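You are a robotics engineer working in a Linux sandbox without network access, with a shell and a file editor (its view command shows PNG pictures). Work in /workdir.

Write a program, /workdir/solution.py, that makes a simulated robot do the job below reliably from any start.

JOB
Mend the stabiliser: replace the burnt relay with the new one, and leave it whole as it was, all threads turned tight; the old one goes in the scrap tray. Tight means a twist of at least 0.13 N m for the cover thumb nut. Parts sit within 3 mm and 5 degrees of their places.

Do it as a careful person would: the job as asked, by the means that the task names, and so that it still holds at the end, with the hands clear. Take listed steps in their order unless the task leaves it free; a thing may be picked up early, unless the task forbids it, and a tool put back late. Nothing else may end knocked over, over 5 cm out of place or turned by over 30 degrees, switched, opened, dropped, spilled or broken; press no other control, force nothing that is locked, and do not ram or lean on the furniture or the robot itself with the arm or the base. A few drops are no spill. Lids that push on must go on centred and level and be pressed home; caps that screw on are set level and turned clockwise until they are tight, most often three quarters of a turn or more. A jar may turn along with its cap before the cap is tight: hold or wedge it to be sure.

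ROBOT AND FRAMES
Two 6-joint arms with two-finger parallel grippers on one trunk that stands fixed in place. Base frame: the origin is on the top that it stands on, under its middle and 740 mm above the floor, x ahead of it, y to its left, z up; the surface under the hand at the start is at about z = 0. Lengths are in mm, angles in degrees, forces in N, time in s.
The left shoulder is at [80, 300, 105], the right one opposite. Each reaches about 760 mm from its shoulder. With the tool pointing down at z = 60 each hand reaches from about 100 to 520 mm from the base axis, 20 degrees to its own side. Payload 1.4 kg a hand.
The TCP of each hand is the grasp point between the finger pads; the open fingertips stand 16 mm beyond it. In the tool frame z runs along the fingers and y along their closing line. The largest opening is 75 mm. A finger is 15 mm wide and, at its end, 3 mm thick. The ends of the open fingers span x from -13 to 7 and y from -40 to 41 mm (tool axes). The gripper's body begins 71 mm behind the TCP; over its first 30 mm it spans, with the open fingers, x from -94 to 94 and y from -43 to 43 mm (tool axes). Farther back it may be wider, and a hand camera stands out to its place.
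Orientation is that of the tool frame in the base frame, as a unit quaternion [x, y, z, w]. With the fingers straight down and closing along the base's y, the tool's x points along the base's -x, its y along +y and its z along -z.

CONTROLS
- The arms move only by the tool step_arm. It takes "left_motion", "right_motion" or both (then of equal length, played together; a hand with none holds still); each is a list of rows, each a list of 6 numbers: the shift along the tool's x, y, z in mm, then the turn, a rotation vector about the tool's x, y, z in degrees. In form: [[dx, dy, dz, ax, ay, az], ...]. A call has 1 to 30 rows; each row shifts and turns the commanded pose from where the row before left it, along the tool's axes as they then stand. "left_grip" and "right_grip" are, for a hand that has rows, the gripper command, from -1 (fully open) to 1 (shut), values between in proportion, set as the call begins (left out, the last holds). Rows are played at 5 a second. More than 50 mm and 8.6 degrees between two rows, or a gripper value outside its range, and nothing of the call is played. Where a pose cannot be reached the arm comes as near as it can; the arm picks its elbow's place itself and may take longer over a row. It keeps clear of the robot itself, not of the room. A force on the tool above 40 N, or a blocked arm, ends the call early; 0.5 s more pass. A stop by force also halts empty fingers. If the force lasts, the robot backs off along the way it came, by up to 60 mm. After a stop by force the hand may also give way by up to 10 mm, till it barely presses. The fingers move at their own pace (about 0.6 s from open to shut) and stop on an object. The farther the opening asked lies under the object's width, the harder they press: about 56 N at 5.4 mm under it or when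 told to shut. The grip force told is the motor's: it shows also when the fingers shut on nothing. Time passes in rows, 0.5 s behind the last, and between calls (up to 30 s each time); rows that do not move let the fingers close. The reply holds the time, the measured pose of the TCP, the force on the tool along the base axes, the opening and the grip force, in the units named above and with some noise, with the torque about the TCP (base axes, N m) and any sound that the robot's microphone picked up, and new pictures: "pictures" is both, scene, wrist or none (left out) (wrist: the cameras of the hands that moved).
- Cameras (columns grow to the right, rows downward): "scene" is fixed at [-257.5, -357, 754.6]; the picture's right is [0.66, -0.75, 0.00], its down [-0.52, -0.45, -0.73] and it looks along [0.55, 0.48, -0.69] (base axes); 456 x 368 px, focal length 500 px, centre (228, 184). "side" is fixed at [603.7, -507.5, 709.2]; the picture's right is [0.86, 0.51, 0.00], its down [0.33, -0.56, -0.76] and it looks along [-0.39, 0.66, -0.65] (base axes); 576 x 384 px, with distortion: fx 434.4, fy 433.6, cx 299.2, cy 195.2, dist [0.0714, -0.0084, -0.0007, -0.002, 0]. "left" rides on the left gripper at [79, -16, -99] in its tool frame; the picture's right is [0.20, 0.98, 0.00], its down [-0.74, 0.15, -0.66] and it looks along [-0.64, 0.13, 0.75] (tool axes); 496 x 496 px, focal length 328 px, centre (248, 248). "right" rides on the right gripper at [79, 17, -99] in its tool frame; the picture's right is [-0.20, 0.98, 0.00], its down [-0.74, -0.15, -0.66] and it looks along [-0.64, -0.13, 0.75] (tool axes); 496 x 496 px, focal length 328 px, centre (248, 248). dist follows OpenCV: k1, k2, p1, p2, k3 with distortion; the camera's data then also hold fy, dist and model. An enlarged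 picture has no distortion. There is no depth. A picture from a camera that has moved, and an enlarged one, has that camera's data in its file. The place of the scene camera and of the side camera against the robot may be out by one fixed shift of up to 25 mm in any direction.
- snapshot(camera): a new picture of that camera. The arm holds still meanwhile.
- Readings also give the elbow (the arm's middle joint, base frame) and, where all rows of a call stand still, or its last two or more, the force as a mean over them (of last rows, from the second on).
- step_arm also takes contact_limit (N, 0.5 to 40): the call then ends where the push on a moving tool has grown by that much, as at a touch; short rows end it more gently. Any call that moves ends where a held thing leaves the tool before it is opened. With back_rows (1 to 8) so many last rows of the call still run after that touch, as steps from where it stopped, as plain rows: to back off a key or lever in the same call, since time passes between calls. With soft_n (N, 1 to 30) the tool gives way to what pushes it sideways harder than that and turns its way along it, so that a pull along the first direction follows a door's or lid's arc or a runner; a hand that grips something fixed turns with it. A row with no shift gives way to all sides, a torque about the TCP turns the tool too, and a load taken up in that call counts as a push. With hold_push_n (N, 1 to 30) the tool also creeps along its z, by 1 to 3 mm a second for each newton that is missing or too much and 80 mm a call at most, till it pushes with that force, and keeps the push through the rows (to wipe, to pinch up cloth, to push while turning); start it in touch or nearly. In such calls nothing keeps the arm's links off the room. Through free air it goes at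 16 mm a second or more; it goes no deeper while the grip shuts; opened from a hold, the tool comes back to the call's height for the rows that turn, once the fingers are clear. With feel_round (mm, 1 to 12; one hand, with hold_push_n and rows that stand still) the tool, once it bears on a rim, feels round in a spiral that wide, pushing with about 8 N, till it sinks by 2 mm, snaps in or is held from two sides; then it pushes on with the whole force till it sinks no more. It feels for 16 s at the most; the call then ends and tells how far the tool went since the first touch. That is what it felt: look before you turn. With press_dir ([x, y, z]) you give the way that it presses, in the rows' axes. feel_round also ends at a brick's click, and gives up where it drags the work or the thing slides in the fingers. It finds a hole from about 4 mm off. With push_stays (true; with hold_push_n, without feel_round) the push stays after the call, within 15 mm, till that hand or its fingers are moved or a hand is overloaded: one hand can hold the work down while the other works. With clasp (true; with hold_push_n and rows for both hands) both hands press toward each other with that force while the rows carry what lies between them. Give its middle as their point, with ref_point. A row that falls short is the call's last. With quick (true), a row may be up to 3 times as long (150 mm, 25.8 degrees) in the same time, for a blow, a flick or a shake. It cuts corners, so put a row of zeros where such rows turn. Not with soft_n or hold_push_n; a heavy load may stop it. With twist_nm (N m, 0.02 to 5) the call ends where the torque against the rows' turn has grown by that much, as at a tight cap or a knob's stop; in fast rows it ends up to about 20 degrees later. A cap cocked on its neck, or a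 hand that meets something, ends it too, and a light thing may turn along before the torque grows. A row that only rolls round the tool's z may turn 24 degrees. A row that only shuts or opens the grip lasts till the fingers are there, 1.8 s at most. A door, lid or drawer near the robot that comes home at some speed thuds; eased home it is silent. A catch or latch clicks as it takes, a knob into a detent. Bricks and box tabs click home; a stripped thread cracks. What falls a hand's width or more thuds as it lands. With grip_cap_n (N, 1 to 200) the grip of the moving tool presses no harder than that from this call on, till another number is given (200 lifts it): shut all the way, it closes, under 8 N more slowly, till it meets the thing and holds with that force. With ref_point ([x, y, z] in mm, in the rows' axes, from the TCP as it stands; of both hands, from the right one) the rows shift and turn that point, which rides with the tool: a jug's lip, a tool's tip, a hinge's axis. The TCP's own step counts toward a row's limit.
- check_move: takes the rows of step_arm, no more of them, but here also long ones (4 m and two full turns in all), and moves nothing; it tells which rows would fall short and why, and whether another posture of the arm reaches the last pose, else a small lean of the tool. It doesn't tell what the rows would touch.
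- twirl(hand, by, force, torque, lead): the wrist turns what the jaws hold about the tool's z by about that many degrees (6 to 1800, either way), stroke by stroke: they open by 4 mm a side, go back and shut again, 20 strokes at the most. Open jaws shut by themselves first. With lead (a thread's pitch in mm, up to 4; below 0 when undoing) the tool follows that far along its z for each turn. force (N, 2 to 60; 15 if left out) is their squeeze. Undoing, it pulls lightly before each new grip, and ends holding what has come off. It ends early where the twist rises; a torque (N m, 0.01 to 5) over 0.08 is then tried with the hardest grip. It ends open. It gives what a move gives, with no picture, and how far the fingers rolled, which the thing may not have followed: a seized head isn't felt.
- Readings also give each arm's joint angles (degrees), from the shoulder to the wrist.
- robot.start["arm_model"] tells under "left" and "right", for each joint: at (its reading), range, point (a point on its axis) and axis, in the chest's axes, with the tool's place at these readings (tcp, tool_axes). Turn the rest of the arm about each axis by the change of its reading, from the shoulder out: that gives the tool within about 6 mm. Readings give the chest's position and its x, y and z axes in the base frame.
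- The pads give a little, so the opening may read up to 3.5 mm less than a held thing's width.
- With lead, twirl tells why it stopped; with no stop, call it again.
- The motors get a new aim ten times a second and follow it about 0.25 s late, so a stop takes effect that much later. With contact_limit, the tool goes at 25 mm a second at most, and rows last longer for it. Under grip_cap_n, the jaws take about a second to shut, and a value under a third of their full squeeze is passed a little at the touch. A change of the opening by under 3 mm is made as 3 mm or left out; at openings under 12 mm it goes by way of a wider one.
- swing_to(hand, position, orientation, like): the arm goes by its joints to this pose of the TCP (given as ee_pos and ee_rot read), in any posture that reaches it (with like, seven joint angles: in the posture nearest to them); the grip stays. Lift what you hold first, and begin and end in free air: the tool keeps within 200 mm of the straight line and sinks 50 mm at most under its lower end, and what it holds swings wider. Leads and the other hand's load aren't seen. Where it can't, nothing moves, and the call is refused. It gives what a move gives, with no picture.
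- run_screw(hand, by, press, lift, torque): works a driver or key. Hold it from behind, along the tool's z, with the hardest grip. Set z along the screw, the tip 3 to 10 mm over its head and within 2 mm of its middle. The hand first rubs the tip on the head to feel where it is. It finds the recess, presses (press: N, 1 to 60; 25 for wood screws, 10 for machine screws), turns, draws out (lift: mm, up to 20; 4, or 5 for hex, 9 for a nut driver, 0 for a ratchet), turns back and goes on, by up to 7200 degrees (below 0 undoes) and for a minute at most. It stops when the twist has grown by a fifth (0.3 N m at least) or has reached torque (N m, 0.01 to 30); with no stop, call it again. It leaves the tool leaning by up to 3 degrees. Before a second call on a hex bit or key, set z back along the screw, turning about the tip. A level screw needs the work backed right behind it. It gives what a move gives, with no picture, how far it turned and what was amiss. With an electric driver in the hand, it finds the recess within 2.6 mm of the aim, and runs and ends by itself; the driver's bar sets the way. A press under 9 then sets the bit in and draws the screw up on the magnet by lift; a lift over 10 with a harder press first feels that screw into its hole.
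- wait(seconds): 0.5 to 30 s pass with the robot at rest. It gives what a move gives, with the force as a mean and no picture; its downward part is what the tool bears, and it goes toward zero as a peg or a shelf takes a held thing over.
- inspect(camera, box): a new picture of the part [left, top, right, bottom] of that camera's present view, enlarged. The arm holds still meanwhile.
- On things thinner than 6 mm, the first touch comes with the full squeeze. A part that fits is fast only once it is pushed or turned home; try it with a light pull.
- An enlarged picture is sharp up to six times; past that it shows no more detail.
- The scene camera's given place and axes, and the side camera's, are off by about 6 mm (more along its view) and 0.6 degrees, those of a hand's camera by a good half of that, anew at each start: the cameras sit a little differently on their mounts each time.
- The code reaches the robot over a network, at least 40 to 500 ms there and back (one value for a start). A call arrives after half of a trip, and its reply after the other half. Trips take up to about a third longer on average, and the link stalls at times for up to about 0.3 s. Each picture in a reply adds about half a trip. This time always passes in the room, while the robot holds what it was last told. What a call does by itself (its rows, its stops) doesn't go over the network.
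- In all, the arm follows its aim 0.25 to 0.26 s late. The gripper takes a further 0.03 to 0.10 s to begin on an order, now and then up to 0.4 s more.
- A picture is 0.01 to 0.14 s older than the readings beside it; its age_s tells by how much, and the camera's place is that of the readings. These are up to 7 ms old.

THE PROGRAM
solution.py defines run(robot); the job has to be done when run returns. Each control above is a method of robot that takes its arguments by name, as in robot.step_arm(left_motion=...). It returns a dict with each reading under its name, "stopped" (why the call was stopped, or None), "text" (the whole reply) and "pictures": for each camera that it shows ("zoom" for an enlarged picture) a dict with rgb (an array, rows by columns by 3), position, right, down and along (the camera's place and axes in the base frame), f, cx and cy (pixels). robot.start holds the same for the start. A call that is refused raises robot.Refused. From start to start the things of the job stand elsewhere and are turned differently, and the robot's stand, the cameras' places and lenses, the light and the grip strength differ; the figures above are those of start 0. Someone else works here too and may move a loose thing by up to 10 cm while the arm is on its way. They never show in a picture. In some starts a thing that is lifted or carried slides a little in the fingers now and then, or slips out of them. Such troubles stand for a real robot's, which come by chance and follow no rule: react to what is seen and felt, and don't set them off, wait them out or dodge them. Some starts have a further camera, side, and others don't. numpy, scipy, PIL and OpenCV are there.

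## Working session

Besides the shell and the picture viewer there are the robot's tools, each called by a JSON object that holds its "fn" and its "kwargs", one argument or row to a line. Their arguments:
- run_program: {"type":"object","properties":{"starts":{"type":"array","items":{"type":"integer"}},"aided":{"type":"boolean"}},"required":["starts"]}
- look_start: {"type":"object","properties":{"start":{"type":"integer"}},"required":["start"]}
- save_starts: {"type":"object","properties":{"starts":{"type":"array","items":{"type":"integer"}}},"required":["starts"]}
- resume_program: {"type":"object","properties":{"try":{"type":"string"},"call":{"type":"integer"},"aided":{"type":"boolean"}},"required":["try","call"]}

Start 0 reads:
t: 0.0
left_ee_pos: [397.3, 295.0, 120.8]
left_ee_rot: [-0.001, 1.0, -0.004, -0.002]
left_force: [-0.3, -0.5, -0.1]
left_wrist_torque: [0.01, 0.0, -0.03]
left_opening: 74.9
left_grasp_force: 0.0
left_joint angles: [0.5, 24.8, 0.0, 75.3, 80.2, 89.5, 0.6]
left_elbow: [191.0, 299.0, 345.2]
right_ee_pos: [398.4, -295.5, 123.9]
right_ee_rot: [0.002, 1.0, 0.004, -0.005]
right_force: [-0.2, 0.6, 0.8]
right_wrist_torque: [0.03, 0.03, -0.01]
right_opening: 74.9
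right_grasp_force: 0.1
right_joint angles: [0.5, 25.5, 0.0, 73.6, 81.5, 89.6, 0.7]
right_elbow: [194.0, -299.1, 342.9]
chest position: [0.0, -0.1, 105.0]
chest axes: [[1.0, 0.0, 0.0], [0.0, 1.0, 0.0], [0.0, 0.0, 1.0]]
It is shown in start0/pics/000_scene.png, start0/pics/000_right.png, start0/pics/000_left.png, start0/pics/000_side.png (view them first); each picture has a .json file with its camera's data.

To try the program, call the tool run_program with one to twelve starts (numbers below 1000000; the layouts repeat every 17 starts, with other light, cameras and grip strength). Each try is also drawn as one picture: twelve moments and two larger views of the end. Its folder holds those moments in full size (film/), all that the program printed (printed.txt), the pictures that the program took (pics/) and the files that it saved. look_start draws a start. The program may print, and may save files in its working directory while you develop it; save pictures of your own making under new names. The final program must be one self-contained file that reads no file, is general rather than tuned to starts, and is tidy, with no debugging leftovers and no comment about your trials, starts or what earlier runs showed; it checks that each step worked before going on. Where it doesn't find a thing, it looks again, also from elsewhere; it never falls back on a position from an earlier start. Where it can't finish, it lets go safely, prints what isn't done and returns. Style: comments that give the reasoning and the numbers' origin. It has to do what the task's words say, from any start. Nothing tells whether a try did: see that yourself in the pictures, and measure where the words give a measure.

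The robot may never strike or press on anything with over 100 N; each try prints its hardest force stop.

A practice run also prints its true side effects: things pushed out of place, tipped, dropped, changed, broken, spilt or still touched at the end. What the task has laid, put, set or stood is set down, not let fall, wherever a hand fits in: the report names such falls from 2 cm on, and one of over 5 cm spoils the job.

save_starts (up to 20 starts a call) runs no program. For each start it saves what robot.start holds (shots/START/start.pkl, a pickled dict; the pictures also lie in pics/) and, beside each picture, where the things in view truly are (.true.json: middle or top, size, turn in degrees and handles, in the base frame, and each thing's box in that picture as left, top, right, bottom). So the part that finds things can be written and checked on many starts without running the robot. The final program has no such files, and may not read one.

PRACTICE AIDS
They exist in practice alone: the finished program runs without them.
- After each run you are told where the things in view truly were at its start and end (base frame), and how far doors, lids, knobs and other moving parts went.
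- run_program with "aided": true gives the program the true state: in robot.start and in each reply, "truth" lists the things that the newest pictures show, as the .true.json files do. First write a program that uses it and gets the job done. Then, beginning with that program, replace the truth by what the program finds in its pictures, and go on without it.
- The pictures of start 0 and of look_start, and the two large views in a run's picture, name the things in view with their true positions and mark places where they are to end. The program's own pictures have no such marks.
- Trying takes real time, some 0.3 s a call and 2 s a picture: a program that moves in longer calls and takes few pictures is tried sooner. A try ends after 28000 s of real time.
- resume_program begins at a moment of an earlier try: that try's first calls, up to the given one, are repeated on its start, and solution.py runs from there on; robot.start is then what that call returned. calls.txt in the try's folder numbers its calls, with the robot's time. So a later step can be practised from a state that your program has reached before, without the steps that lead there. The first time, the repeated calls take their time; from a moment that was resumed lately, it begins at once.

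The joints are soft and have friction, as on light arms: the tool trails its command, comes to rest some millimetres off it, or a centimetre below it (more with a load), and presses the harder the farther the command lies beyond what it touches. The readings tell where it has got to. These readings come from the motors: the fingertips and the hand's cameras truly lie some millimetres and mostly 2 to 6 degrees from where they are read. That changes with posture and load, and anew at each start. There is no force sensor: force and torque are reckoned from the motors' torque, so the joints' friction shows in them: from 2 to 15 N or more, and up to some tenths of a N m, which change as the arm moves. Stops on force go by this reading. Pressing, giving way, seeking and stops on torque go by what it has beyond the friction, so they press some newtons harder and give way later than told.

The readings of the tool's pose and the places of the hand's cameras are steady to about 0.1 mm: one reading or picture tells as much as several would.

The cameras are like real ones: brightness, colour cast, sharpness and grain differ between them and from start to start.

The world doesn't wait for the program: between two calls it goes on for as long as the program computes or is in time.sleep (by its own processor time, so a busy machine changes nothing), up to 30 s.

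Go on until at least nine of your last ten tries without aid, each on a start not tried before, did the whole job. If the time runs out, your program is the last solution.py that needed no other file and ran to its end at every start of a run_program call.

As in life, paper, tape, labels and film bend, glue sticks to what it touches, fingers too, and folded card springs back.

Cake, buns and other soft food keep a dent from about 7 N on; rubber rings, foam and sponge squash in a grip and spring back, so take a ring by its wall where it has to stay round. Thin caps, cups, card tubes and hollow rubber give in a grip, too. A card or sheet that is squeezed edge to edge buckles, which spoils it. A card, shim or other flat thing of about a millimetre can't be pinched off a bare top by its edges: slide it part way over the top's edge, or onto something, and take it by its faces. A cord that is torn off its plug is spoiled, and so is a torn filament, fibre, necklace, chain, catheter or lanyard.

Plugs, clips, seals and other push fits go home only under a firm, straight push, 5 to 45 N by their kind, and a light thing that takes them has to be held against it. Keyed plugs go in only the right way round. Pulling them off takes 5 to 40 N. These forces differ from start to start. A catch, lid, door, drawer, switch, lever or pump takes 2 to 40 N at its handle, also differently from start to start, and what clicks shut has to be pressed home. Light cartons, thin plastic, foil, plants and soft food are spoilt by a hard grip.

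```bash
cd /workdir; ls -laR . | head -50; for f in start0/pics/*.json; do echo $f; cat $f; echo; done; nproc; free -g; python3 -V
```

```text
.:
total 16
drwxr-xr-x  4 agent agent 4096 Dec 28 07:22 .
drwxr-xr-x 22 root  root  4096 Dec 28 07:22 ..
drwxr-xr-x  2 agent agent 4096 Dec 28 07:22 pics
drwxr-xr-x  3 agent agent 4096 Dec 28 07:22 start0

./pics:
total 8
drwxr-xr-x 2 agent agent 4096 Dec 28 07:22 .
drwxr-xr-x 4 agent agent 4096 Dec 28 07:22 ..

./start0:
total 12
drwxr-xr-x 3 agent agent 4096 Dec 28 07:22 .
drwxr-xr-x 4 agent agent 4096 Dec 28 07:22 ..
drwxr-xr-x 2 agent agent 4096 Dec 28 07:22 pics

./start0/pics:
total 1116
drwxr-xr-x 2 agent agent   4096 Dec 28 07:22 .
drwxr-xr-x 3 agent agent   4096 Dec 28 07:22 ..
-rw-r--r-- 1 agent agent    196 Jan  1  1970 000_left.json
-rw-r--r-- 1 agent agent 269217 Jan  1  1970 000_left.png
-rw-r--r-- 1 agent agent    197 Jan  1  1970 000_right.json
-rw-r--r-- 1 agent agent 270202 Jan  1  1970 000_right.png
-rw-r--r-- 1 agent agent    196 Jan  1  1970 000_scene.json
-rw-r--r-- 1 agent agent 233494 Jan  1  1970 000_scene.png
-rw-r--r-- 1 agent agent    272 Jan  1  1970 000_side.json
-rw-r--r-- 1 agent agent 339804 Jan  1  1970 000_side.png
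start0/pics/000_left.json
{"position": [319.2, 279.5, 219.5], "right": [-0.2033, 0.9791, -0.0073], "down": [0.7411, 0.1588, 0.6524], "along": [0.6399, 0.1273, -0.7578], "f": 328.3, "cx": 248.0, "cy": 248.0, "age_s": 0.028}
start0/pics/000_right.json
{"position": [320.8, -279.0, 224.6], "right": [0.2081, 0.9781, 0.0046], "down": [0.7441, -0.1614, 0.6483], "along": [0.6348, -0.1315, -0.7613], "f": 328.3, "cx": 248.0, "cy": 248.0, "age_s": 0.017}
start0/pics/000_scene.json
{"position": [-257.5, -357.0, 754.6], "right": [0.6593, -0.7519, 0.0], "down": [-0.5178, -0.454, -0.7251], "along": [0.5452, 0.4781, -0.6886], "f": 499.8, "cx": 228.0, "cy": 184.0, "age_s": 0.043}
start0/pics/000_side.json
{"position": [603.7, -507.5, 709.2], "right": [0.8606, 0.5093, 0.0], "down": [0.329, -0.5558, -0.7635], "along": [-0.3889, 0.657, -0.6459], "f": 434.4, "cx": 299.2, "cy": 195.2, "fy": 433.6, "dist": [0.0714, -0.0084, -0.0007, -0.002, 0], "model": "radial", "age_s": 0.028}
2
               total        used        free      shared  buff/cache   available
Mem:               3           0           3           0           0           3
Swap:              0           0           0
Python 3.13.15
```

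View /workdir/start0/pics/000_scene.png

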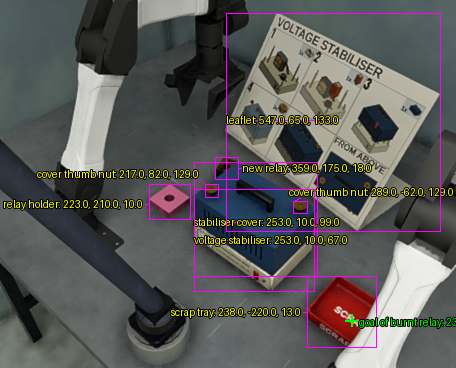

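View /workdir/start0/pics/000_right.png

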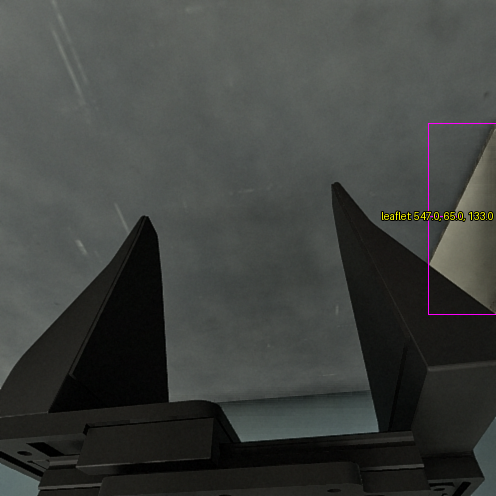

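View /workdir/start0/pics/000_left.png

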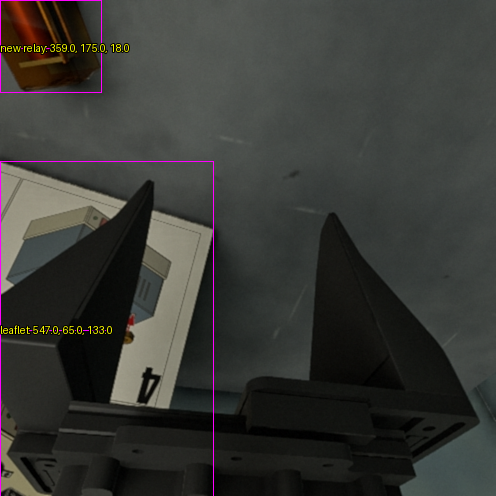

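View /workdir/start0/pics/000_side.png

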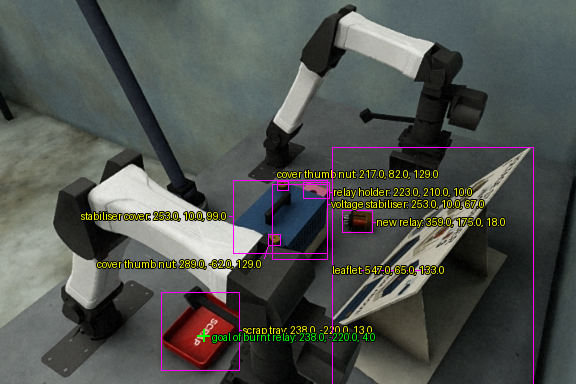

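{"fn": "save_starts", "kwargs": {
  "starts": [0,1,2,3,4,5,6,7,8,9,10,11,12,13,14,15,16]
}}

```text
shots/0: start.pkl, pics/000_scene.true.json, pics/000_right.true.json, pics/000_left.true.json, pics/000_side.true.json
shots/1: start.pkl, pics/000_scene.true.json, pics/000_right.true.json, pics/000_left.true.json, pics/000_side.true.json
shots/2: start.pkl, pics/000_scene.true.json, pics/000_right.true.json, pics/000_left.true.json, pics/000_side.true.json
shots/3: start.pkl, pics/000_scene.true.json, pics/000_right.true.json, pics/000_left.true.json, pics/000_side.true.json
shots/4: start.pkl, pics/000_scene.true.json, pics/000_right.true.json, pics/000_left.true.json, pics/000_side.true.json
shots/5: start.pkl, pics/000_scene.true.json, pics/000_right.true.json, pics/000_left.true.json, pics/000_side.true.json
shots/6: start.pkl, pics/000_scene.true.json, pics/000_right.true.json, pics/000_left.true.json, pics/000_side.true.json
shots/7: start.pkl, pics/000_scene.true.json, pics/000_right.true.json, pics/000_left.true.json, pics/000_side.true.json
shots/8: start.pkl, pics/000_scene.true.json, pics/000_right.true.json, pics/000_left.true.json, pics/000_side.true.json
shots/9: start.pkl, pics/000_scene.true.json, pics/000_right.true.json, pics/000_left.true.json, pics/000_side.true.json
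shots/10: start.pkl, pics/000_scene.true.json, pics/000_right.true.json, pics/000_left.true.json, pics/000_side.true.json
shots/11: start.pkl, pics/000_scene.true.json, pics/000_right.true.json, pics/000_left.true.json, pics/000_side.true.json
shots/12: start.pkl, pics/000_scene.true.json, pics/000_right.true.json, pics/000_left.true.json, pics/000_side.true.json
shots/13: start.pkl, pics/000_scene.true.json, pics/000_right.true.json, pics/000_left.true.json, pics/000_side.true.json
shots/14: start.pkl, pics/000_scene.true.json, pics/000_right.true.json, pics/000_left.true.json, pics/000_side.true.json
shots/15: start.pkl, pics/000_scene.true.json, pics/000_right.true.json, pics/000_left.true.json, pics/000_side.true.json
shots/16: start.pkl, pics/000_scene.true.json, pics/000_right.true.json, pics/000_left.true.json, pics/000_side.true.json
```

```bash
cd /workdir; ls -R shots/0; cat shots/0/pics/000_scene.true.json; echo; python3 -c "
import pickle
d=pickle.load(open('shots/0/start.pkl','rb'))
for k,v in d.items():
    if k=='pictures':
        for c,p in v.items():
            print(c,{a:(b.shape if hasattr(b,'shape') else b) for a,b in p.items()})
    else: print(k,v)
"; pip list 2>/dev/null
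```

```text
shots/0:
pics
start.pkl

shots/0/pics:
000_left.json
000_left.png
000_left.true.json
000_right.json
000_right.png
000_right.true.json
000_scene.json
000_scene.png
000_scene.true.json
000_side.json
000_side.png
000_side.true.json
{"time_s": 0.0, "things": [{"name": "stabiliser cover", "centre": [253.0, 10.0, 99.0], "size": [186.0, 122.0, 106.0], "yaw": -90.0, "tilt": 0, "foot_top_z": [46.0, 152.0], "handles": [[253.0, 10.0, 146.0]], "box": [194, 162, 317, 276]}, {"name": "new relay", "centre": [359.0, 175.0, 18.0], "size": [35.0, 35.0, 67.0], "yaw": 20.0, "tilt": 90, "foot_top_z": [0.0, 35.0], "box": [215, 157, 238, 179]}, {"name": "cover thumb nut", "centre": [289.0, -62.0, 129.0], "size": [22.0, 22.0, 13.0], "yaw": -90.0, "tilt": 0, "foot_top_z": [122.0, 135.0], "box": [293, 201, 307, 213]}, {"name": "cover thumb nut", "centre": [217.0, 82.0, 129.0], "size": [22.0, 22.0, 13.0], "yaw": -90.0, "tilt": 0, "foot_top_z": [122.0, 135.0], "box": [205, 184, 218, 197]}, {"name": "scrap", "top": [238.0, -220.0, 4.0], "size": [114.0, 94.0], "yaw": -90.0}, {"name": "scrap tray", "centre": [238.0, -220.0, 13.0], "size": [120.0, 100.0, 25.0], "yaw": -90.0, "tilt": 0, "foot_top_z": [0.0, 25.0], "box": [307, 276, 376, 347]}, {"name": "relay holder", "centre": [223.0, 210.0, 10.0], "size": [60.0, 60.0, 20.0], "yaw": -90.0, "tilt": 0, "foot_top_z": [0.0, 20.0], "box": [149, 184, 190, 219]}, {"name": "leaflet", "centre": [547.0, 65.0, 133.0], "size": [420.0, 193.0, 265.0], "yaw": -99.0, "tilt": 0, "foot_top_z": [0.0, 265.0], "box": [226, 13, 440, 231]}, {"name": "voltage stabiliser", "centre": [253.0, 10.0, 67.0], "size": [192.0, 128.0, 133.0], "yaw": -90.0, "tilt": 0, "foot_top_z": [0.0, 133.0], "box": [194, 189, 314, 291]}]}
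stopped None
text t: 0.0
left_ee_pos: [397.3, 295.0, 120.8]
left_ee_rot: [-0.001, 1.0, -0.004, -0.002]
left_force: [-0.3, -0.5, -0.1]
left_wrist_torque: [0.01, 0.0, -0.03]
left_opening: 74.9
left_grasp_force: 0.0
left_joint angles: [0.5, 24.8, 0.0, 75.3, 80.2, 89.5, 0.6]
left_elbow: [191.0, 299.0, 345.2]
right_ee_pos: [398.4, -295.5, 123.9]
right_ee_rot: [0.002, 1.0, 0.004, -0.005]
right_force: [-0.2, 0.6, 0.8]
right_wrist_torque: [0.03, 0.03, -0.01]
right_opening: 74.9
right_grasp_force: 0.1
right_joint angles: [0.5, 25.5, 0.0, 73.6, 81.5, 89.6, 0.7]
right_elbow: [194.0, -299.1, 342.9]
chest position: [0.0, -0.1, 105.0]
chest axes: [[1.0, 0.0, 0.0], [0.0, 1.0, 0.0], [0.0, 0.0, 1.0]]
t 0.0
left_ee_pos [397.3, 295.0, 120.8]
left_ee_rot [-0.001, 1.0, -0.004, -0.002]
left_force [-0.3, -0.5, -0.1]
left_wrist_torque [0.01, 0.0, -0.03]
left_opening 74.9
left_grasp_force 0.0
left_joint angles [0.5, 24.8, 0.0, 75.3, 80.2, 89.5, 0.6]
left_elbow [191.0, 299.0, 345.2]
right_ee_pos [398.4, -295.5, 123.9]
right_ee_rot [0.002, 1.0, 0.004, -0.005]
right_force [-0.2, 0.6, 0.8]
right_wrist_torque [0.03, 0.03, -0.01]
right_opening 74.9
right_grasp_force 0.1
right_joint angles [0.5, 25.5, 0.0, 73.6, 81.5, 89.6, 0.7]
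right_elbow [194.0, -299.1, 342.9]
chest position [0.0, -0.1, 105.0]
chest axes [[1.0, 0.0, 0.0], [0.0, 1.0, 0.0], [0.0, 0.0, 1.0]]
scene {'position': (3,), 'right': (3,), 'down': (3,), 'along': (3,), 'f': 499.8, 'cx': 228.0, 'cy': 184.0, 'age_s': 0.043, 'rgb': (368, 456, 3)}
right {'position': (3,), 'right': (3,), 'down': (3,), 'along': (3,), 'f': 328.3, 'cx': 248.0, 'cy': 248.0, 'age_s': 0.017, 'rgb': (496, 496, 3)}
left {'position': (3,), 'right': (3,), 'down': (3,), 'along': (3,), 'f': 328.3, 'cx': 248.0, 'cy': 248.0, 'age_s': 0.028, 'rgb': (496, 496, 3)}
side {'position': (3,), 'right': (3,), 'down': (3,), 'along': (3,), 'f': 434.4, 'cx': 299.2, 'cy': 195.2, 'fy': 433.6, 'dist': (5,), 'model': 'radial', 'age_s': 0.028, 'rgb': (384, 576, 3)}
arm_model {'left': {'at': [0.54, 24.77, 0.01, 75.3, 80.15, 89.5, 0.62], 'range': [[-148.0, 173.0], [-88.0, 118.0], [0.0, 0.0], [2.0, 175.0], [-88.0, 88.0], [2.0, 178.0], [-118.0, 118.0]], 'point': [[60.0, 300.0, -40.9], [80.0, 299.8, 0.0], [80.0, 299.8, 0.0], [190.6, 298.7, 239.7], [442.3, 296.4, 256.0], [481.5, 296.0, 181.8], [441.9, 296.1, 146.7]], 'axis': [[0.0, 0.0, -1.0], [0.0094, 1.0, 0.0], [0.0, 0.0, 0.0], [0.0094, 1.0, 0.0], [0.0094, 1.0, 0.0], [1.0, -0.0094, -0.004], [0.0041, 0.0086, 1.0]], 'slides': [False, False, False, False, False, False, False], 'tcp': [397.3, 294.9, 15.9], 'tool_axes': [[-1.0, -0.0013, 0.0041], [-0.0013, 1.0, -0.0086], [-0.0041, -0.0086, -1.0]]}, 'right': {'at': [0.47, 25.48, 0.0, 73.61, 81.49, 89.63, 0.71], 'range': [[-148.0, 173.0], [-88.0, 118.0], [0.0, 0.0], [2.0, 175.0], [-88.0, 88.0], [2.0, 178.0], [-118.0, 118.0]], 'point': [[60.0, -300.0, -40.9], [80.0, -299.8, 0.0], [80.0, -299.8, 0.0], [193.5, -298.9, 238.4], [444.9, -296.8, 258.9], [483.7, -296.5, 184.5], [443.8, -296.6, 149.6]], 'axis':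 [[0.0, 0.0, 1.0], [-0.0082, 1.0, 0.0], [0.0, 0.0, 0.0], [-0.0082, 1.0, 0.0], [-0.0082, 1.0, 0.0], [-0.9999, -0.0082, 0.0101], [-0.0101, 0.0064, -0.9999]], 'slides': [False, False, False, False, False, False, False], 'tcp': [398.5, -295.6, 19.1], 'tool_axes': [[-0.9999, 0.0042, 0.0102], [0.0042, 1.0, 0.0063], [-0.0101, 0.0064, -0.9999]]}}
```

```bash
cd /workdir; cat > mont.py <<'E'
import sys
from PIL import Image, ImageDraw
def mont(files,out,cols,scale=1,labels=None):
    ims=[Image.open(f).convert('RGB') if isinstance(f,str) else f for f in files]
    ims=[i.resize((int(i.width*scale),int(i.height*scale)),Image.LANCZOS) for i in ims]
    w=max(i.width for i in ims);h=max(i.height for i in ims)
    rows=(len(ims)+cols-1)//cols
    M=Image.new('RGB',(w*cols,h*rows))
    for k,i in enumerate(ims):
        d=ImageDraw.Draw(i); d.text((3,3),labels[k] if labels else (files[k][-28:] if isinstance(files[k],str) else str(k)),fill=(255,255,0))
        M.paste(i,(k%cols*w,k//cols*h))
    M.save(out)
if __name__=='__main__':
    mont(sys.argv[4:],sys.argv[1],int(sys.argv[2]),float(sys.argv[3]))
E
mkdir -p v
python3 mont.py v/a.png 3 1 $(for i in 0 1 2 3 4 5 6 7 8; do echo shots/$i/pics/000_scene.png; done)
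python3 mont.py v/b.png 3 1 $(for i in 9 10 11 12 13 14 15 16; do echo shots/$i/pics/000_scene.png; done)
python3 - <<'E'
import json,glob,pickle
for i in range(17):
    T={}
    for f in glob.glob(f'shots/{i}/pics/*.true.json'):
        for t in json.load(open(f))['things']:
            c=t.get('centre',t.get('top'))
            T[(t['name'],tuple(c))]=t
    d=pickle.load(open(f'shots/{i}/start.pkl','rb'))
    print(i,list(d['pictures']),d['left_ee_pos'],d['right_ee_pos'],d['chest position'],d['scene']['position'],d['scene']['f'])
    for k in sorted(T):
        t=T[k]
        if k[0]!='scrap':print('   ',k[0],k[1],t['size'],t['yaw'],t.get('tilt'))
E
```

```text
Traceback (most recent call last):
  File "<stdin>", line 9, in <module>
KeyError: 'scene'
```

View /workdir/v/a.png

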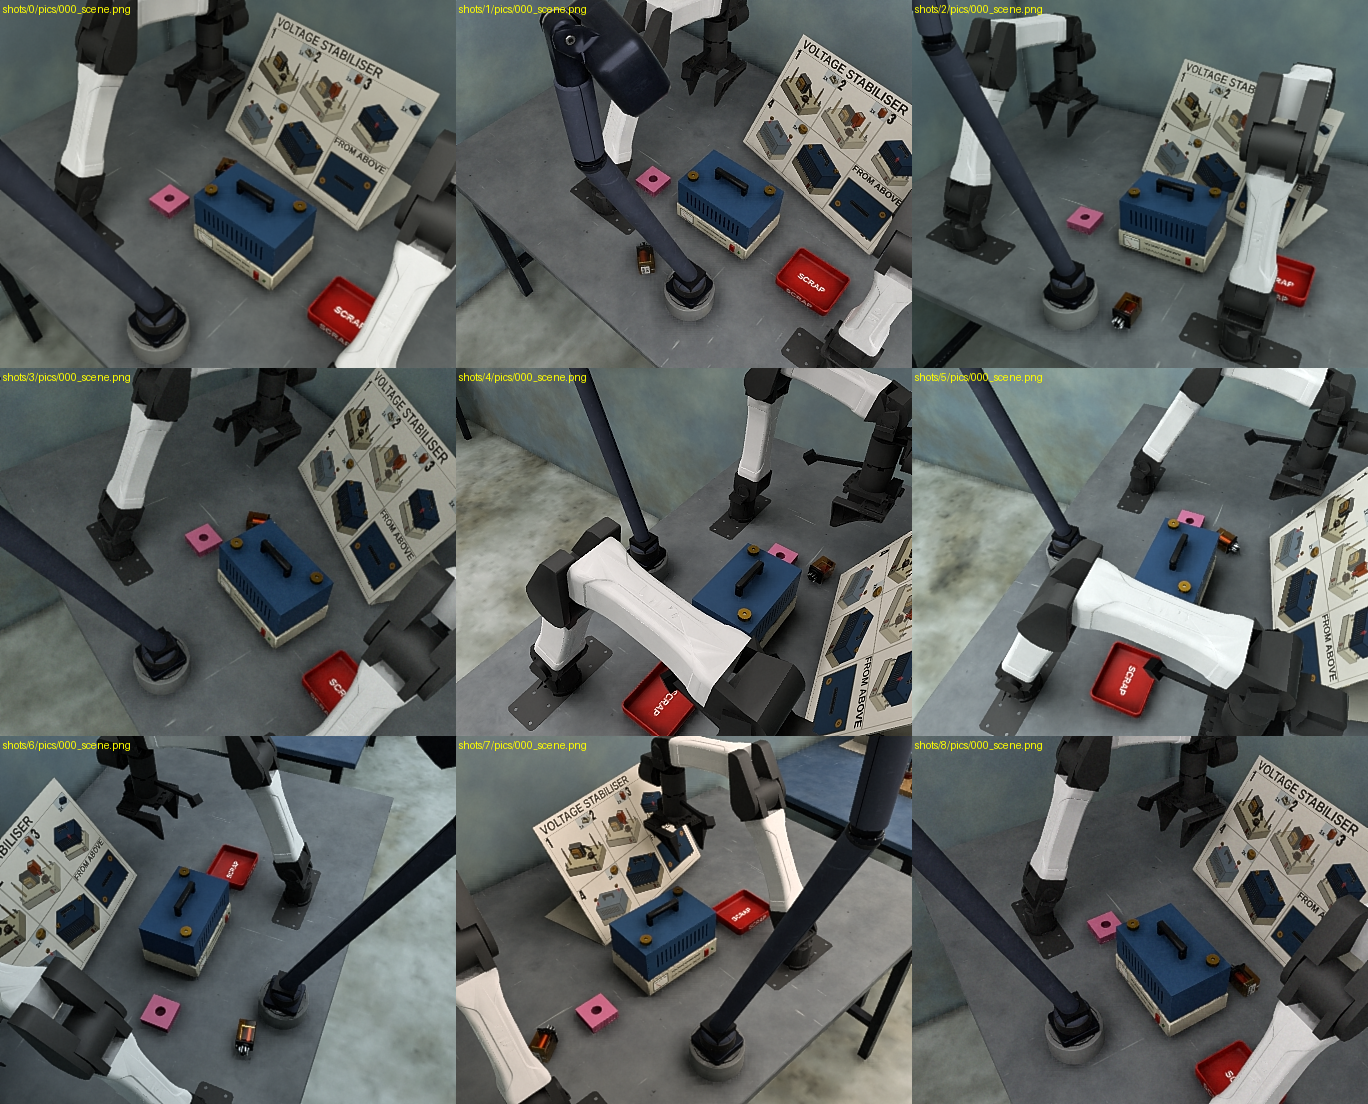

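View /workdir/v/b.png

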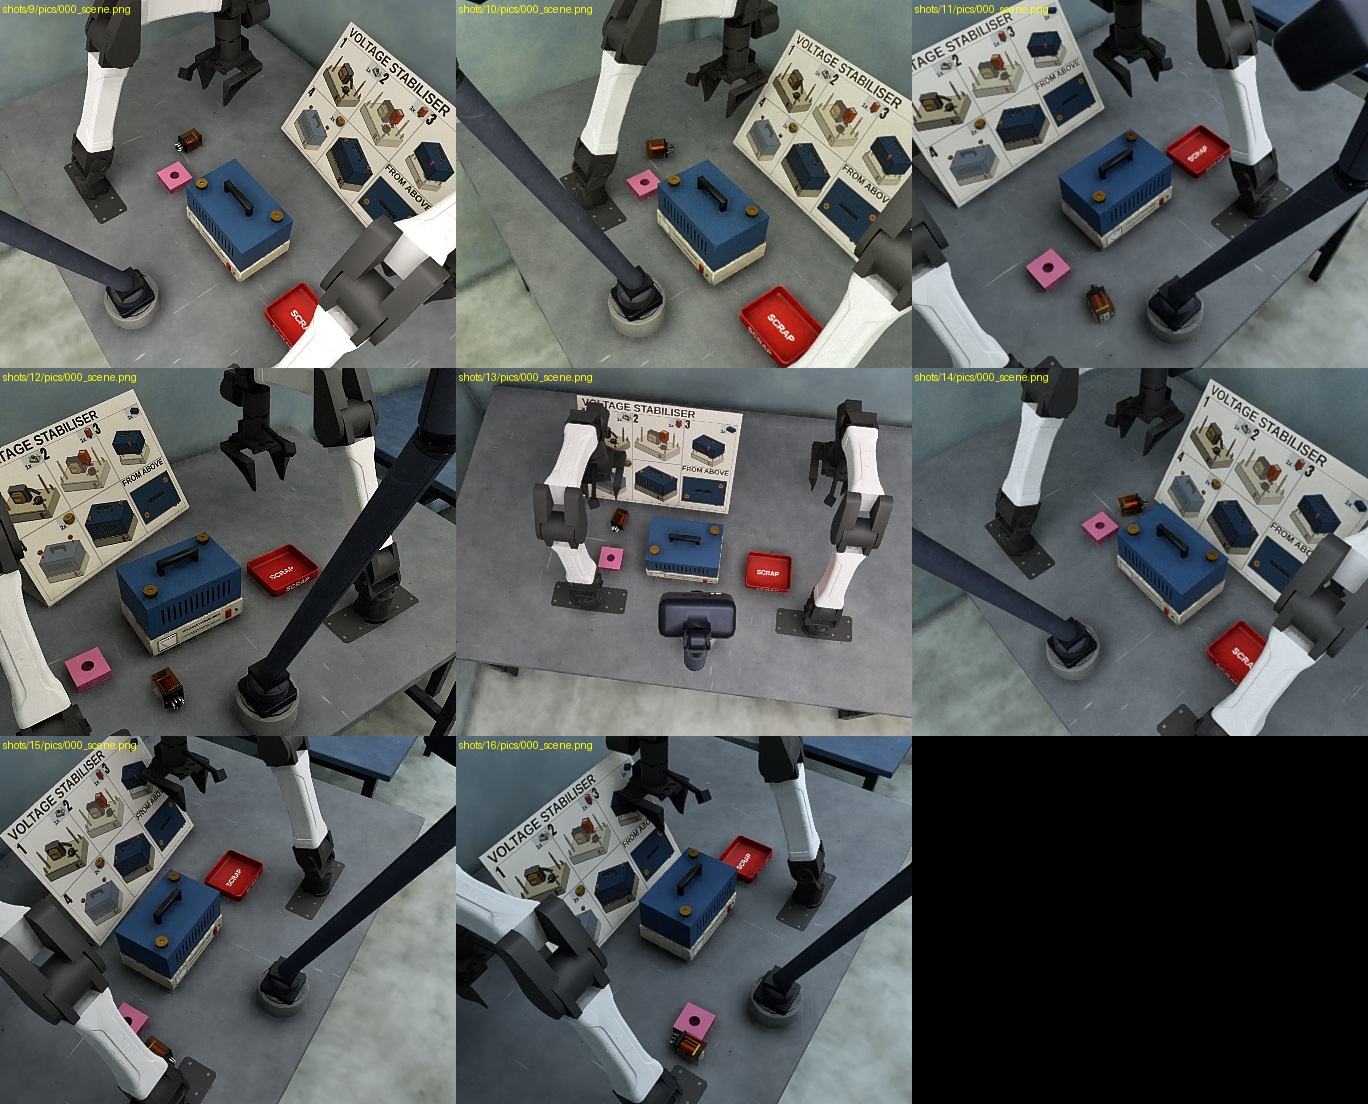

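```bash
cd /workdir; python3 - <<'E'
import json,glob,pickle
for i in range(17):
    T={}
    for f in glob.glob(f'shots/{i}/pics/*.true.json'):
        for t in json.load(open(f))['things']:
            c=t.get('centre',t.get('top'))
            T[(t['name'],tuple(c))]=t
    d=pickle.load(open(f'shots/{i}/start.pkl','rb'))
    print(i,list(d['pictures']),d['left_ee_pos'],d['right_ee_pos'],d['chest position'],d['pictures']['scene']['position'],d['pictures']['scene']['f'])
    s=''
    for k in sorted(T):
        t=T[k]
        if k[0] not in('scrap','stabiliser cover'):s+=f" {k[0][:9]} {[int(x) for x in k[1]]} {int(t['yaw'])}"+(f"/{t['tilt']}" if t['tilt'] else '')
    print('  ',s)
    if i<3: print({k[0]:T[k]['size'] for k in T})
E
```

```text
0 ['scene', 'right', 'left', 'side'] [397.3, 295.0, 120.8] [398.4, -295.5, 123.9] [0.0, -0.1, 105.0] [-257.5 -357.   754.6] 499.8
    cover thu [217, 82, 129] -90 cover thu [289, -62, 129] -90 leaflet [547, 65, 133] -99 new relay [359, 175, 18] 20/90 relay hol [223, 210, 10] -90 scrap tra [238, -220, 13] -90 voltage s [253, 10, 67] -90
{'stabiliser cover': [186.0, 122.0, 106.0], 'new relay': [35.0, 35.0, 67.0], 'cover thumb nut': [22.0, 22.0, 13.0], 'scrap': [114.0, 94.0], 'scrap tray': [120.0, 100.0, 25.0], 'relay holder': [60.0, 60.0, 20.0], 'leaflet': [420.0, 193.0, 265.0], 'voltage stabiliser': [192.0, 128.0, 133.0]}
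1 ['scene', 'right', 'left', 'side'] [398.5, 295.2, 114.6] [304.3, -296.2, 127.1] [-0.1, 0.1, 105.1] [-347.3 -299.2  904.9] 489.3
    cover thu [167, 132, 129] -90 cover thu [239, -12, 129] -90 leaflet [470, -48, 133] -104 new relay [7, 127, 18] -131/90 relay hol [173, 260, 10] -90 scrap tra [188, -170, 13] -90 voltage s [203, 60, 67] -90
{'stabiliser cover': [186.0, 122.0, 106.0], 'new relay': [35.0, 35.0, 67.0], 'cover thumb nut': [22.0, 22.0, 13.0], 'scrap': [114.0, 94.0], 'scrap tray': [120.0, 100.0, 25.0], 'relay holder': [60.0, 60.0, 20.0], 'leaflet': [420.0, 193.0, 265.0], 'voltage stabiliser': [192.0, 128.0, 133.0]}
2 ['scene', 'right', 'left', 'side'] [398.6, 295.2, 117.3] [305.0, -296.1, 127.1] [-0.1, -0.0, 105.1] [-502.2 -396.7  708.9] 505.5
    cover thu [217, -18, 129] -90 cover thu [289, -162, 129] -90 leaflet [493, -136, 133] -109 new relay [22, -100, 18] -1/90 relay hol [223, 110, 10] -90 scrap tra [238, -320, 13] -90 voltage s [253, -90, 67] -90
{'stabiliser cover': [186.0, 122.0, 106.0], 'new relay': [35.0, 35.0, 67.0], 'cover thumb nut': [22.0, 22.0, 13.0], 'scrap': [114.0, 94.0], 'scrap tray': [120.0, 100.0, 25.0], 'voltage stabiliser': [192.0, 128.0, 133.0], 'leaflet': [420.0, 193.0, 265.0], 'relay holder': [60.0, 60.0, 20.0]}
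3 ['scene', 'right', 'left', 'side'] [397.4, 295.8, 122.1] [395.2, -295.9, 125.3] [-0.1, -0.1, 105.1] [-130.1 -372.1  833.1] 493.4
    cover thu [217, 82, 129] -90 cover thu [289, -62, 129] -90 leaflet [571, 52, 133] -110 new relay [355, 173, 18] 133/90 relay hol [223, 210, 10] -90 scrap tra [238, -220, 13] -90 voltage s [253, 10, 67] -90
4 ['scene', 'right', 'left', 'side'] [304.4, 295.7, 135.4] [396.2, -295.3, 125.1] [0.1, 0.1, 105.1] [ 508.3 -500.2  738.4] 450.7
    cover thu [217, 82, 129] -90 cover thu [289, -62, 129] -90 leaflet [500, 74, 133] -75 new relay [314, 220, 18] 80/90 relay hol [223, 210, 10] -90 scrap tra [238, -220, 13] -90 voltage s [253, 10, 67] -90
5 ['scene', 'right', 'left', 'side'] [397.2, 296.0, 126.5] [396.0, -295.3, 124.5] [-0.2, 0.0, 105.1] [ 373.2 -513.   796.1] 429.2
    cover thu [217, 82, 129] -90 cover thu [289, -62, 129] -90 leaflet [558, 61, 133] -77 new relay [327, 178, 18] 161/90 relay hol [223, 210, 10] -90 scrap tra [238, -220, 13] -90 voltage s [253, 10, 67] -90
6 ['scene', 'right', 'left', 'side'] [396.5, 295.9, 121.0] [395.8, -295.4, 124.2] [-0.2, 0.1, 105.0] [-61.8 463.5 896.8] 475.9
    cover thu [217, -18, 129] -90 cover thu [289, -162, 129] -90 leaflet [533, 7, 133] -85 new relay [44, 100, 18] -78/90 relay hol [223, 110, 10] -90 scrap tra [238, -320, 13] -90 voltage s [253, -90, 67] -90
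7 ['scene', 'right', 'left', 'side'] [396.5, 294.9, 121.0] [397.9, -295.3, 123.9] [-0.1, -0.1, 104.9] [-309.6  347.   756.9] 475.2
    cover thu [217, -18, 129] -90 cover thu [289, -162, 129] -90 leaflet [522, -188, 133] -74 new relay [229, 220, 18] 128/90 relay hol [223, 110, 10] -90 scrap tra [238, -320, 13] -90 voltage s [253, -90, 67] -90
8 ['scene', 'right', 'left', 'side'] [396.3, 295.4, 121.4] [397.1, -295.1, 124.5] [0.1, 0.1, 104.8] [-160.1 -476.3  769.8] 505.5
    cover thu [167, 82, 129] -90 cover thu [239, -62, 129] -90 leaflet [531, 65, 133] -94 new relay [329, -51, 18] -89/90 relay hol [173, 210, 10] -90 scrap tra [188, -220, 13] -90 voltage s [203, 10, 67] -90
9 ['scene', 'right', 'left', 'side'] [396.1, 295.1, 121.1] [397.6, -295.3, 124.1] [0.0, 0.1, 105.0] [ -66.4 -371.1  825.1] 446.4
    cover thu [217, 82, 129] -90 cover thu [289, -62, 129] -90 leaflet [601, -28, 133] -97 new relay [303, 280, 18] 1/90 relay hol [223, 210, 10] -90 scrap tra [238, -220, 13] -90 voltage s [253, 10, 67] -90
10 ['scene', 'right', 'left', 'side'] [395.8, 295.0, 120.7] [395.9, -295.3, 124.1] [-0.1, 0.1, 105.1] [-202.4 -439.5  788.8] 492.6
    cover thu [167, 132, 129] -90 cover thu [239, -12, 129] -90 leaflet [515, 53, 133] -93 new relay [263, 338, 18] 153/90 relay hol [173, 260, 10] -90 scrap tra [188, -170, 13] -90 voltage s [203, 60, 67] -90
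11 ['scene', 'right', 'left', 'side'] [397.3, 295.3, 121.3] [397.6, -295.9, 124.4] [0.0, -0.1, 105.0] [-246.7  312.6  851.5] 505.5
    cover thu [217, -18, 129] -90 cover thu [289, -162, 129] -90 leaflet [580, -45, 133] -87 new relay [109, 83, 18] 164/90 relay hol [223, 110, 10] -90 scrap tra [238, -320, 13] -90 voltage s [253, -90, 67] -90
12 ['scene', 'right', 'left', 'side'] [396.6, 295.1, 121.2] [397.0, -295.6, 124.1] [0.0, -0.1, 104.9] [-363.4  298.9  711.4] 505.5
    cover thu [217, 82, 129] -90 cover thu [289, -62, 129] -90 leaflet [572, 52, 133] -71 new relay [104, 117, 18] 0/90 relay hol [223, 210, 10] -90 scrap tra [238, -220, 13] -90 voltage s [253, 10, 67] -90
13 ['scene', 'right', 'left', 'side'] [305.2, 295.7, 127.9] [396.5, -295.7, 129.2] [-0.0, -0.1, 104.9] [-294.    -8.7 1300.7] 505.5
    cover thu [167, 132, 129] -90 cover thu [239, -12, 129] -90 leaflet [451, 164, 133] -91 new relay [284, 257, 18] -14/90 relay hol [173, 260, 10] -90 scrap tra [188, -170, 13] -90 voltage s [203, 60, 67] -90
14 ['scene', 'right', 'left', 'side'] [397.1, 295.8, 111.1] [398.0, -295.5, 124.3] [0.0, 0.1, 104.8] [-139.4 -360.2  855.8] 476.7
    cover thu [217, 82, 129] -90 cover thu [289, -62, 129] -90 leaflet [474, -10, 133] -90 new relay [321, 210, 18] 156/90 relay hol [223, 210, 10] -90 scrap tra [238, -220, 13] -90 voltage s [253, 10, 67] -90
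15 ['scene', 'right', 'left', 'side'] [396.0, 295.7, 124.4] [395.6, -295.3, 127.6] [-0.0, 0.0, 104.9] [-131.   437.8  863.4] 482.5
    cover thu [217, 82, 129] -90 cover thu [289, -62, 129] -90 leaflet [499, -105, 133] -85 new relay [131, 231, 18] -5/90 relay hol [223, 210, 10] -90 scrap tra [238, -220, 13] -90 voltage s [253, 10, 67] -90
16 ['scene', 'right', 'left', 'side'] [396.7, 294.8, 131.7] [383.2, -222.5, 145.4] [0.2, -0.1, 104.9] [-109.5  490.6  863.5] 497.7
    cover thu [217, -18, 129] -90 cover thu [289, -162, 129] -90 leaflet [470, -42, 133] -89 new relay [94, 168, 18] 178/90 relay hol [107, 120, 10] -87 scrap tra [238, -320, 13] -90 voltage s [253, -90, 67] -90
```

```bash
cd /workdir; cat > solution.py <<'E'
def run(robot):
    T={t['name']:t for t in robot.start['truth']}
    print(robot.start['truth'])
    for box in ([100,10,310,150],[100,30,200,100],[190,30,290,100],[110,80,210,150],[190,80,290,150],[180,135,280,225],[130,130,185,210]):
        r=robot.inspect(camera='scene',box=box)
        print(r['text']); print({k:(v if k!='rgb' else v.shape) for k,v in r['pictures']['zoom'].items()})
E
```

```text
(no output)
```

{"fn": "run_program", "kwargs": {
  "starts": [13],
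  "aided": true
}}

```text
start 13: the program ran to its end; ended at 1 s after 7 calls; force stops 0; side effects: none; picture: runs/002_start13/film.png
truly, at the start (base frame, mm): stabiliser cover middle [203.0, 60.0, 99.0], turned -90.0 degrees; new relay middle [284.0, 257.0, 18.0], turned -14.0 degrees; cover thumb nut middle [239.0, -12.0, 129.0], turned -90.0 degrees; cover thumb nut middle [167.0, 132.0, 129.0], turned -90.0 degrees; scrap top [188.0, -170.0, 4.0], turned -90.0 degrees; relay holder middle [173.0, 260.0, 10.0], turned -90.0 degrees; leaflet middle [451.0, 164.0, 133.0], turned -91.0 degrees; voltage stabiliser middle [203.0, 60.0, 67.0], turned -90.0 degrees; scrap tray middle [188.0, -170.0, 13.0], turned -90.0 degrees
truly, at the end (base frame, mm): stabiliser cover middle [203.0, 60.0, 99.0], turned -90.0 degrees; new relay middle [284.0, 257.0, 18.0], turned -14.0 degrees; cover thumb nut middle [239.0, -12.0, 129.0], turned -90.0 degrees; cover thumb nut middle [167.0, 132.0, 129.0], turned -90.0 degrees; scrap top [188.0, -170.0, 4.0], turned -90.0 degrees; relay holder middle [173.0, 260.0, 10.0], turned -90.0 degrees; leaflet middle [451.0, 164.0, 133.0], turned -91.0 degrees; voltage stabiliser middle [203.0, 60.0, 67.0], turned -90.0 degrees; scrap tray middle [188.0, -170.0, 13.0], turned -90.0 degrees
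133.0], 'size': [420.0, 193.0, 265.0], 'yaw': -91.0, 'tilt': 0, 'foot_top_z': [0.0, 265.0]}, {'name': 'voltage stabiliser', 'centre': [203.0, 60.0, 67.0], 'size': [192.0, 128.0, 133.0], 'yaw': -90.0, 'tilt': 0, 'foot_top_z': [0.0, 133.0]}, {'name': 'scrap tray', 'centre': [188.0, -170.0, 13.0], 'size': [120.0, 100.0, 25.0], 'yaw': -90.0, 'tilt': 0, 'foot_top_z': [0.0, 25.0]}]
2.17 times; it has an f, cx and cy of its own
{'position': array([-294. ,   -8.7, 1300.7]), 'right': array([ 0.1263, -0.992 ,  0.    ]), 'down': array([-0.923 , -0.1175, -0.3665]), 'along': array([ 0.3636,  0.0463, -0.9304]), 'f': 1097.7, 'cx': 277.9, 'cy': 399.5, 'age_s': 0.022, 'rgb': (368, 456, 3)}
4.56 times; it has an f, cx and cy of its own
{'position': array([-294. ,   -8.7, 1300.7]), 'right': array([ 0.1263, -0.992 ,  0.    ]), 'down': array([-0.923 , -0.1175, -0.3665]), 'along': array([ 0.3636,  0.0463, -0.9304]), 'f': 2305.2, 'cx': 583.7, 'cy': 726.6, 'age_s': 0.025, 'rgb': (368, 456, 3)}
4.56 times; it has an f, cx and cy of its own
{'position': array([-294. ,   -8.7, 1300.7]), 'right': array([ 0.1263, -0.992 ,  0.    ]), 'down': array([-0.923 , -0.1175, -0.3665]), 'along': array([ 0.3636,  0.0463, -0.9304]), 'f': 2305.2, 'cx': 173.3, 'cy': 726.6, 'age_s': 0.028, 'rgb': (368, 456, 3)}
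4.56 times; it has an f, cx and cy of its own
{'position': array([-294. ,   -8.7, 1300.7]), 'right': array([ 0.1263, -0.992 ,  0.    ]), 'down': array([-0.923 , -0.1175, -0.3665]), 'along': array([ 0.3636,  0.0463, -0.9304]), 'f': 2305.2, 'cx': 538.1, 'cy': 498.6, 'age_s': 0.042, 'rgb': (368, 456, 3)}
4.56 times; it has an f, cx and cy of its own
{'position': array([-294. ,   -8.7, 1300.7]), 'right': array([ 0.1263, -0.992 ,  0.    ]), 'down': array([-0.923 , -0.1175, -0.3665]), 'along': array([ 0.3636,  0.0463, -0.9304]), 'f': 2305.2, 'cx': 173.3, 'cy': 498.6, 'age_s': 0.021, 'rgb': (368, 456, 3)}
4.09 times; it has an f, cx and cy of its own
{'position': array([-294. ,   -8.7, 1300.7]), 'right': array([ 0.1263, -0.992 ,  0.    ]), 'down': array([-0.923 , -0.1175, -0.3665]), 'along': array([ 0.3636,  0.0463, -0.9304]), 'f': 2067.1, 'cx': 219.8, 'cy': 200.4, 'age_s': 0.048, 'rgb': (368, 456, 3)}
4.60 times; it has an f, cx and cy of its own
{'position': array([-294. ,   -8.7, 1300.7]), 'right': array([ 0.1263, -0.992 ,  0.    ]), 'down': array([-0.923 , -0.1175, -0.3665]), 'along': array([ 0.3636,  0.0463, -0.9304]), 'f': 2325.5, 'cx': 552.3, 'cy': 248.4, 'age_s': 0.017, 'rgb': (368, 456, 3)}
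```

```bash
cd /workdir; ls -R runs/002_start13 | head -50; python3 mont.py v/a.png 3 1.1 runs/002_start13/pics/*zoom*.png
```

```text
runs/002_start13:
calls.txt
film
film.png
pics
printed.txt
solution.py

runs/002_start13/film:
00_0s.png
01_0s.png
02_0s.png
03_0s.png
04_0s.png
05_0s.png
06_1s.png
07_1s.png
08_1s.png
09_1s.png
10_1s.png
11_1s.png

runs/002_start13/pics:
000_left.json
000_left.png
000_right.json
000_right.png
000_scene.json
000_scene.png
000_side.json
000_side.png
001_zoom.json
001_zoom.png
002_zoom.json
002_zoom.png
003_zoom.json
003_zoom.png
004_zoom.json
004_zoom.png
005_zoom.json
005_zoom.png
006_zoom.json
006_zoom.png
007_zoom.json
007_zoom.png
```

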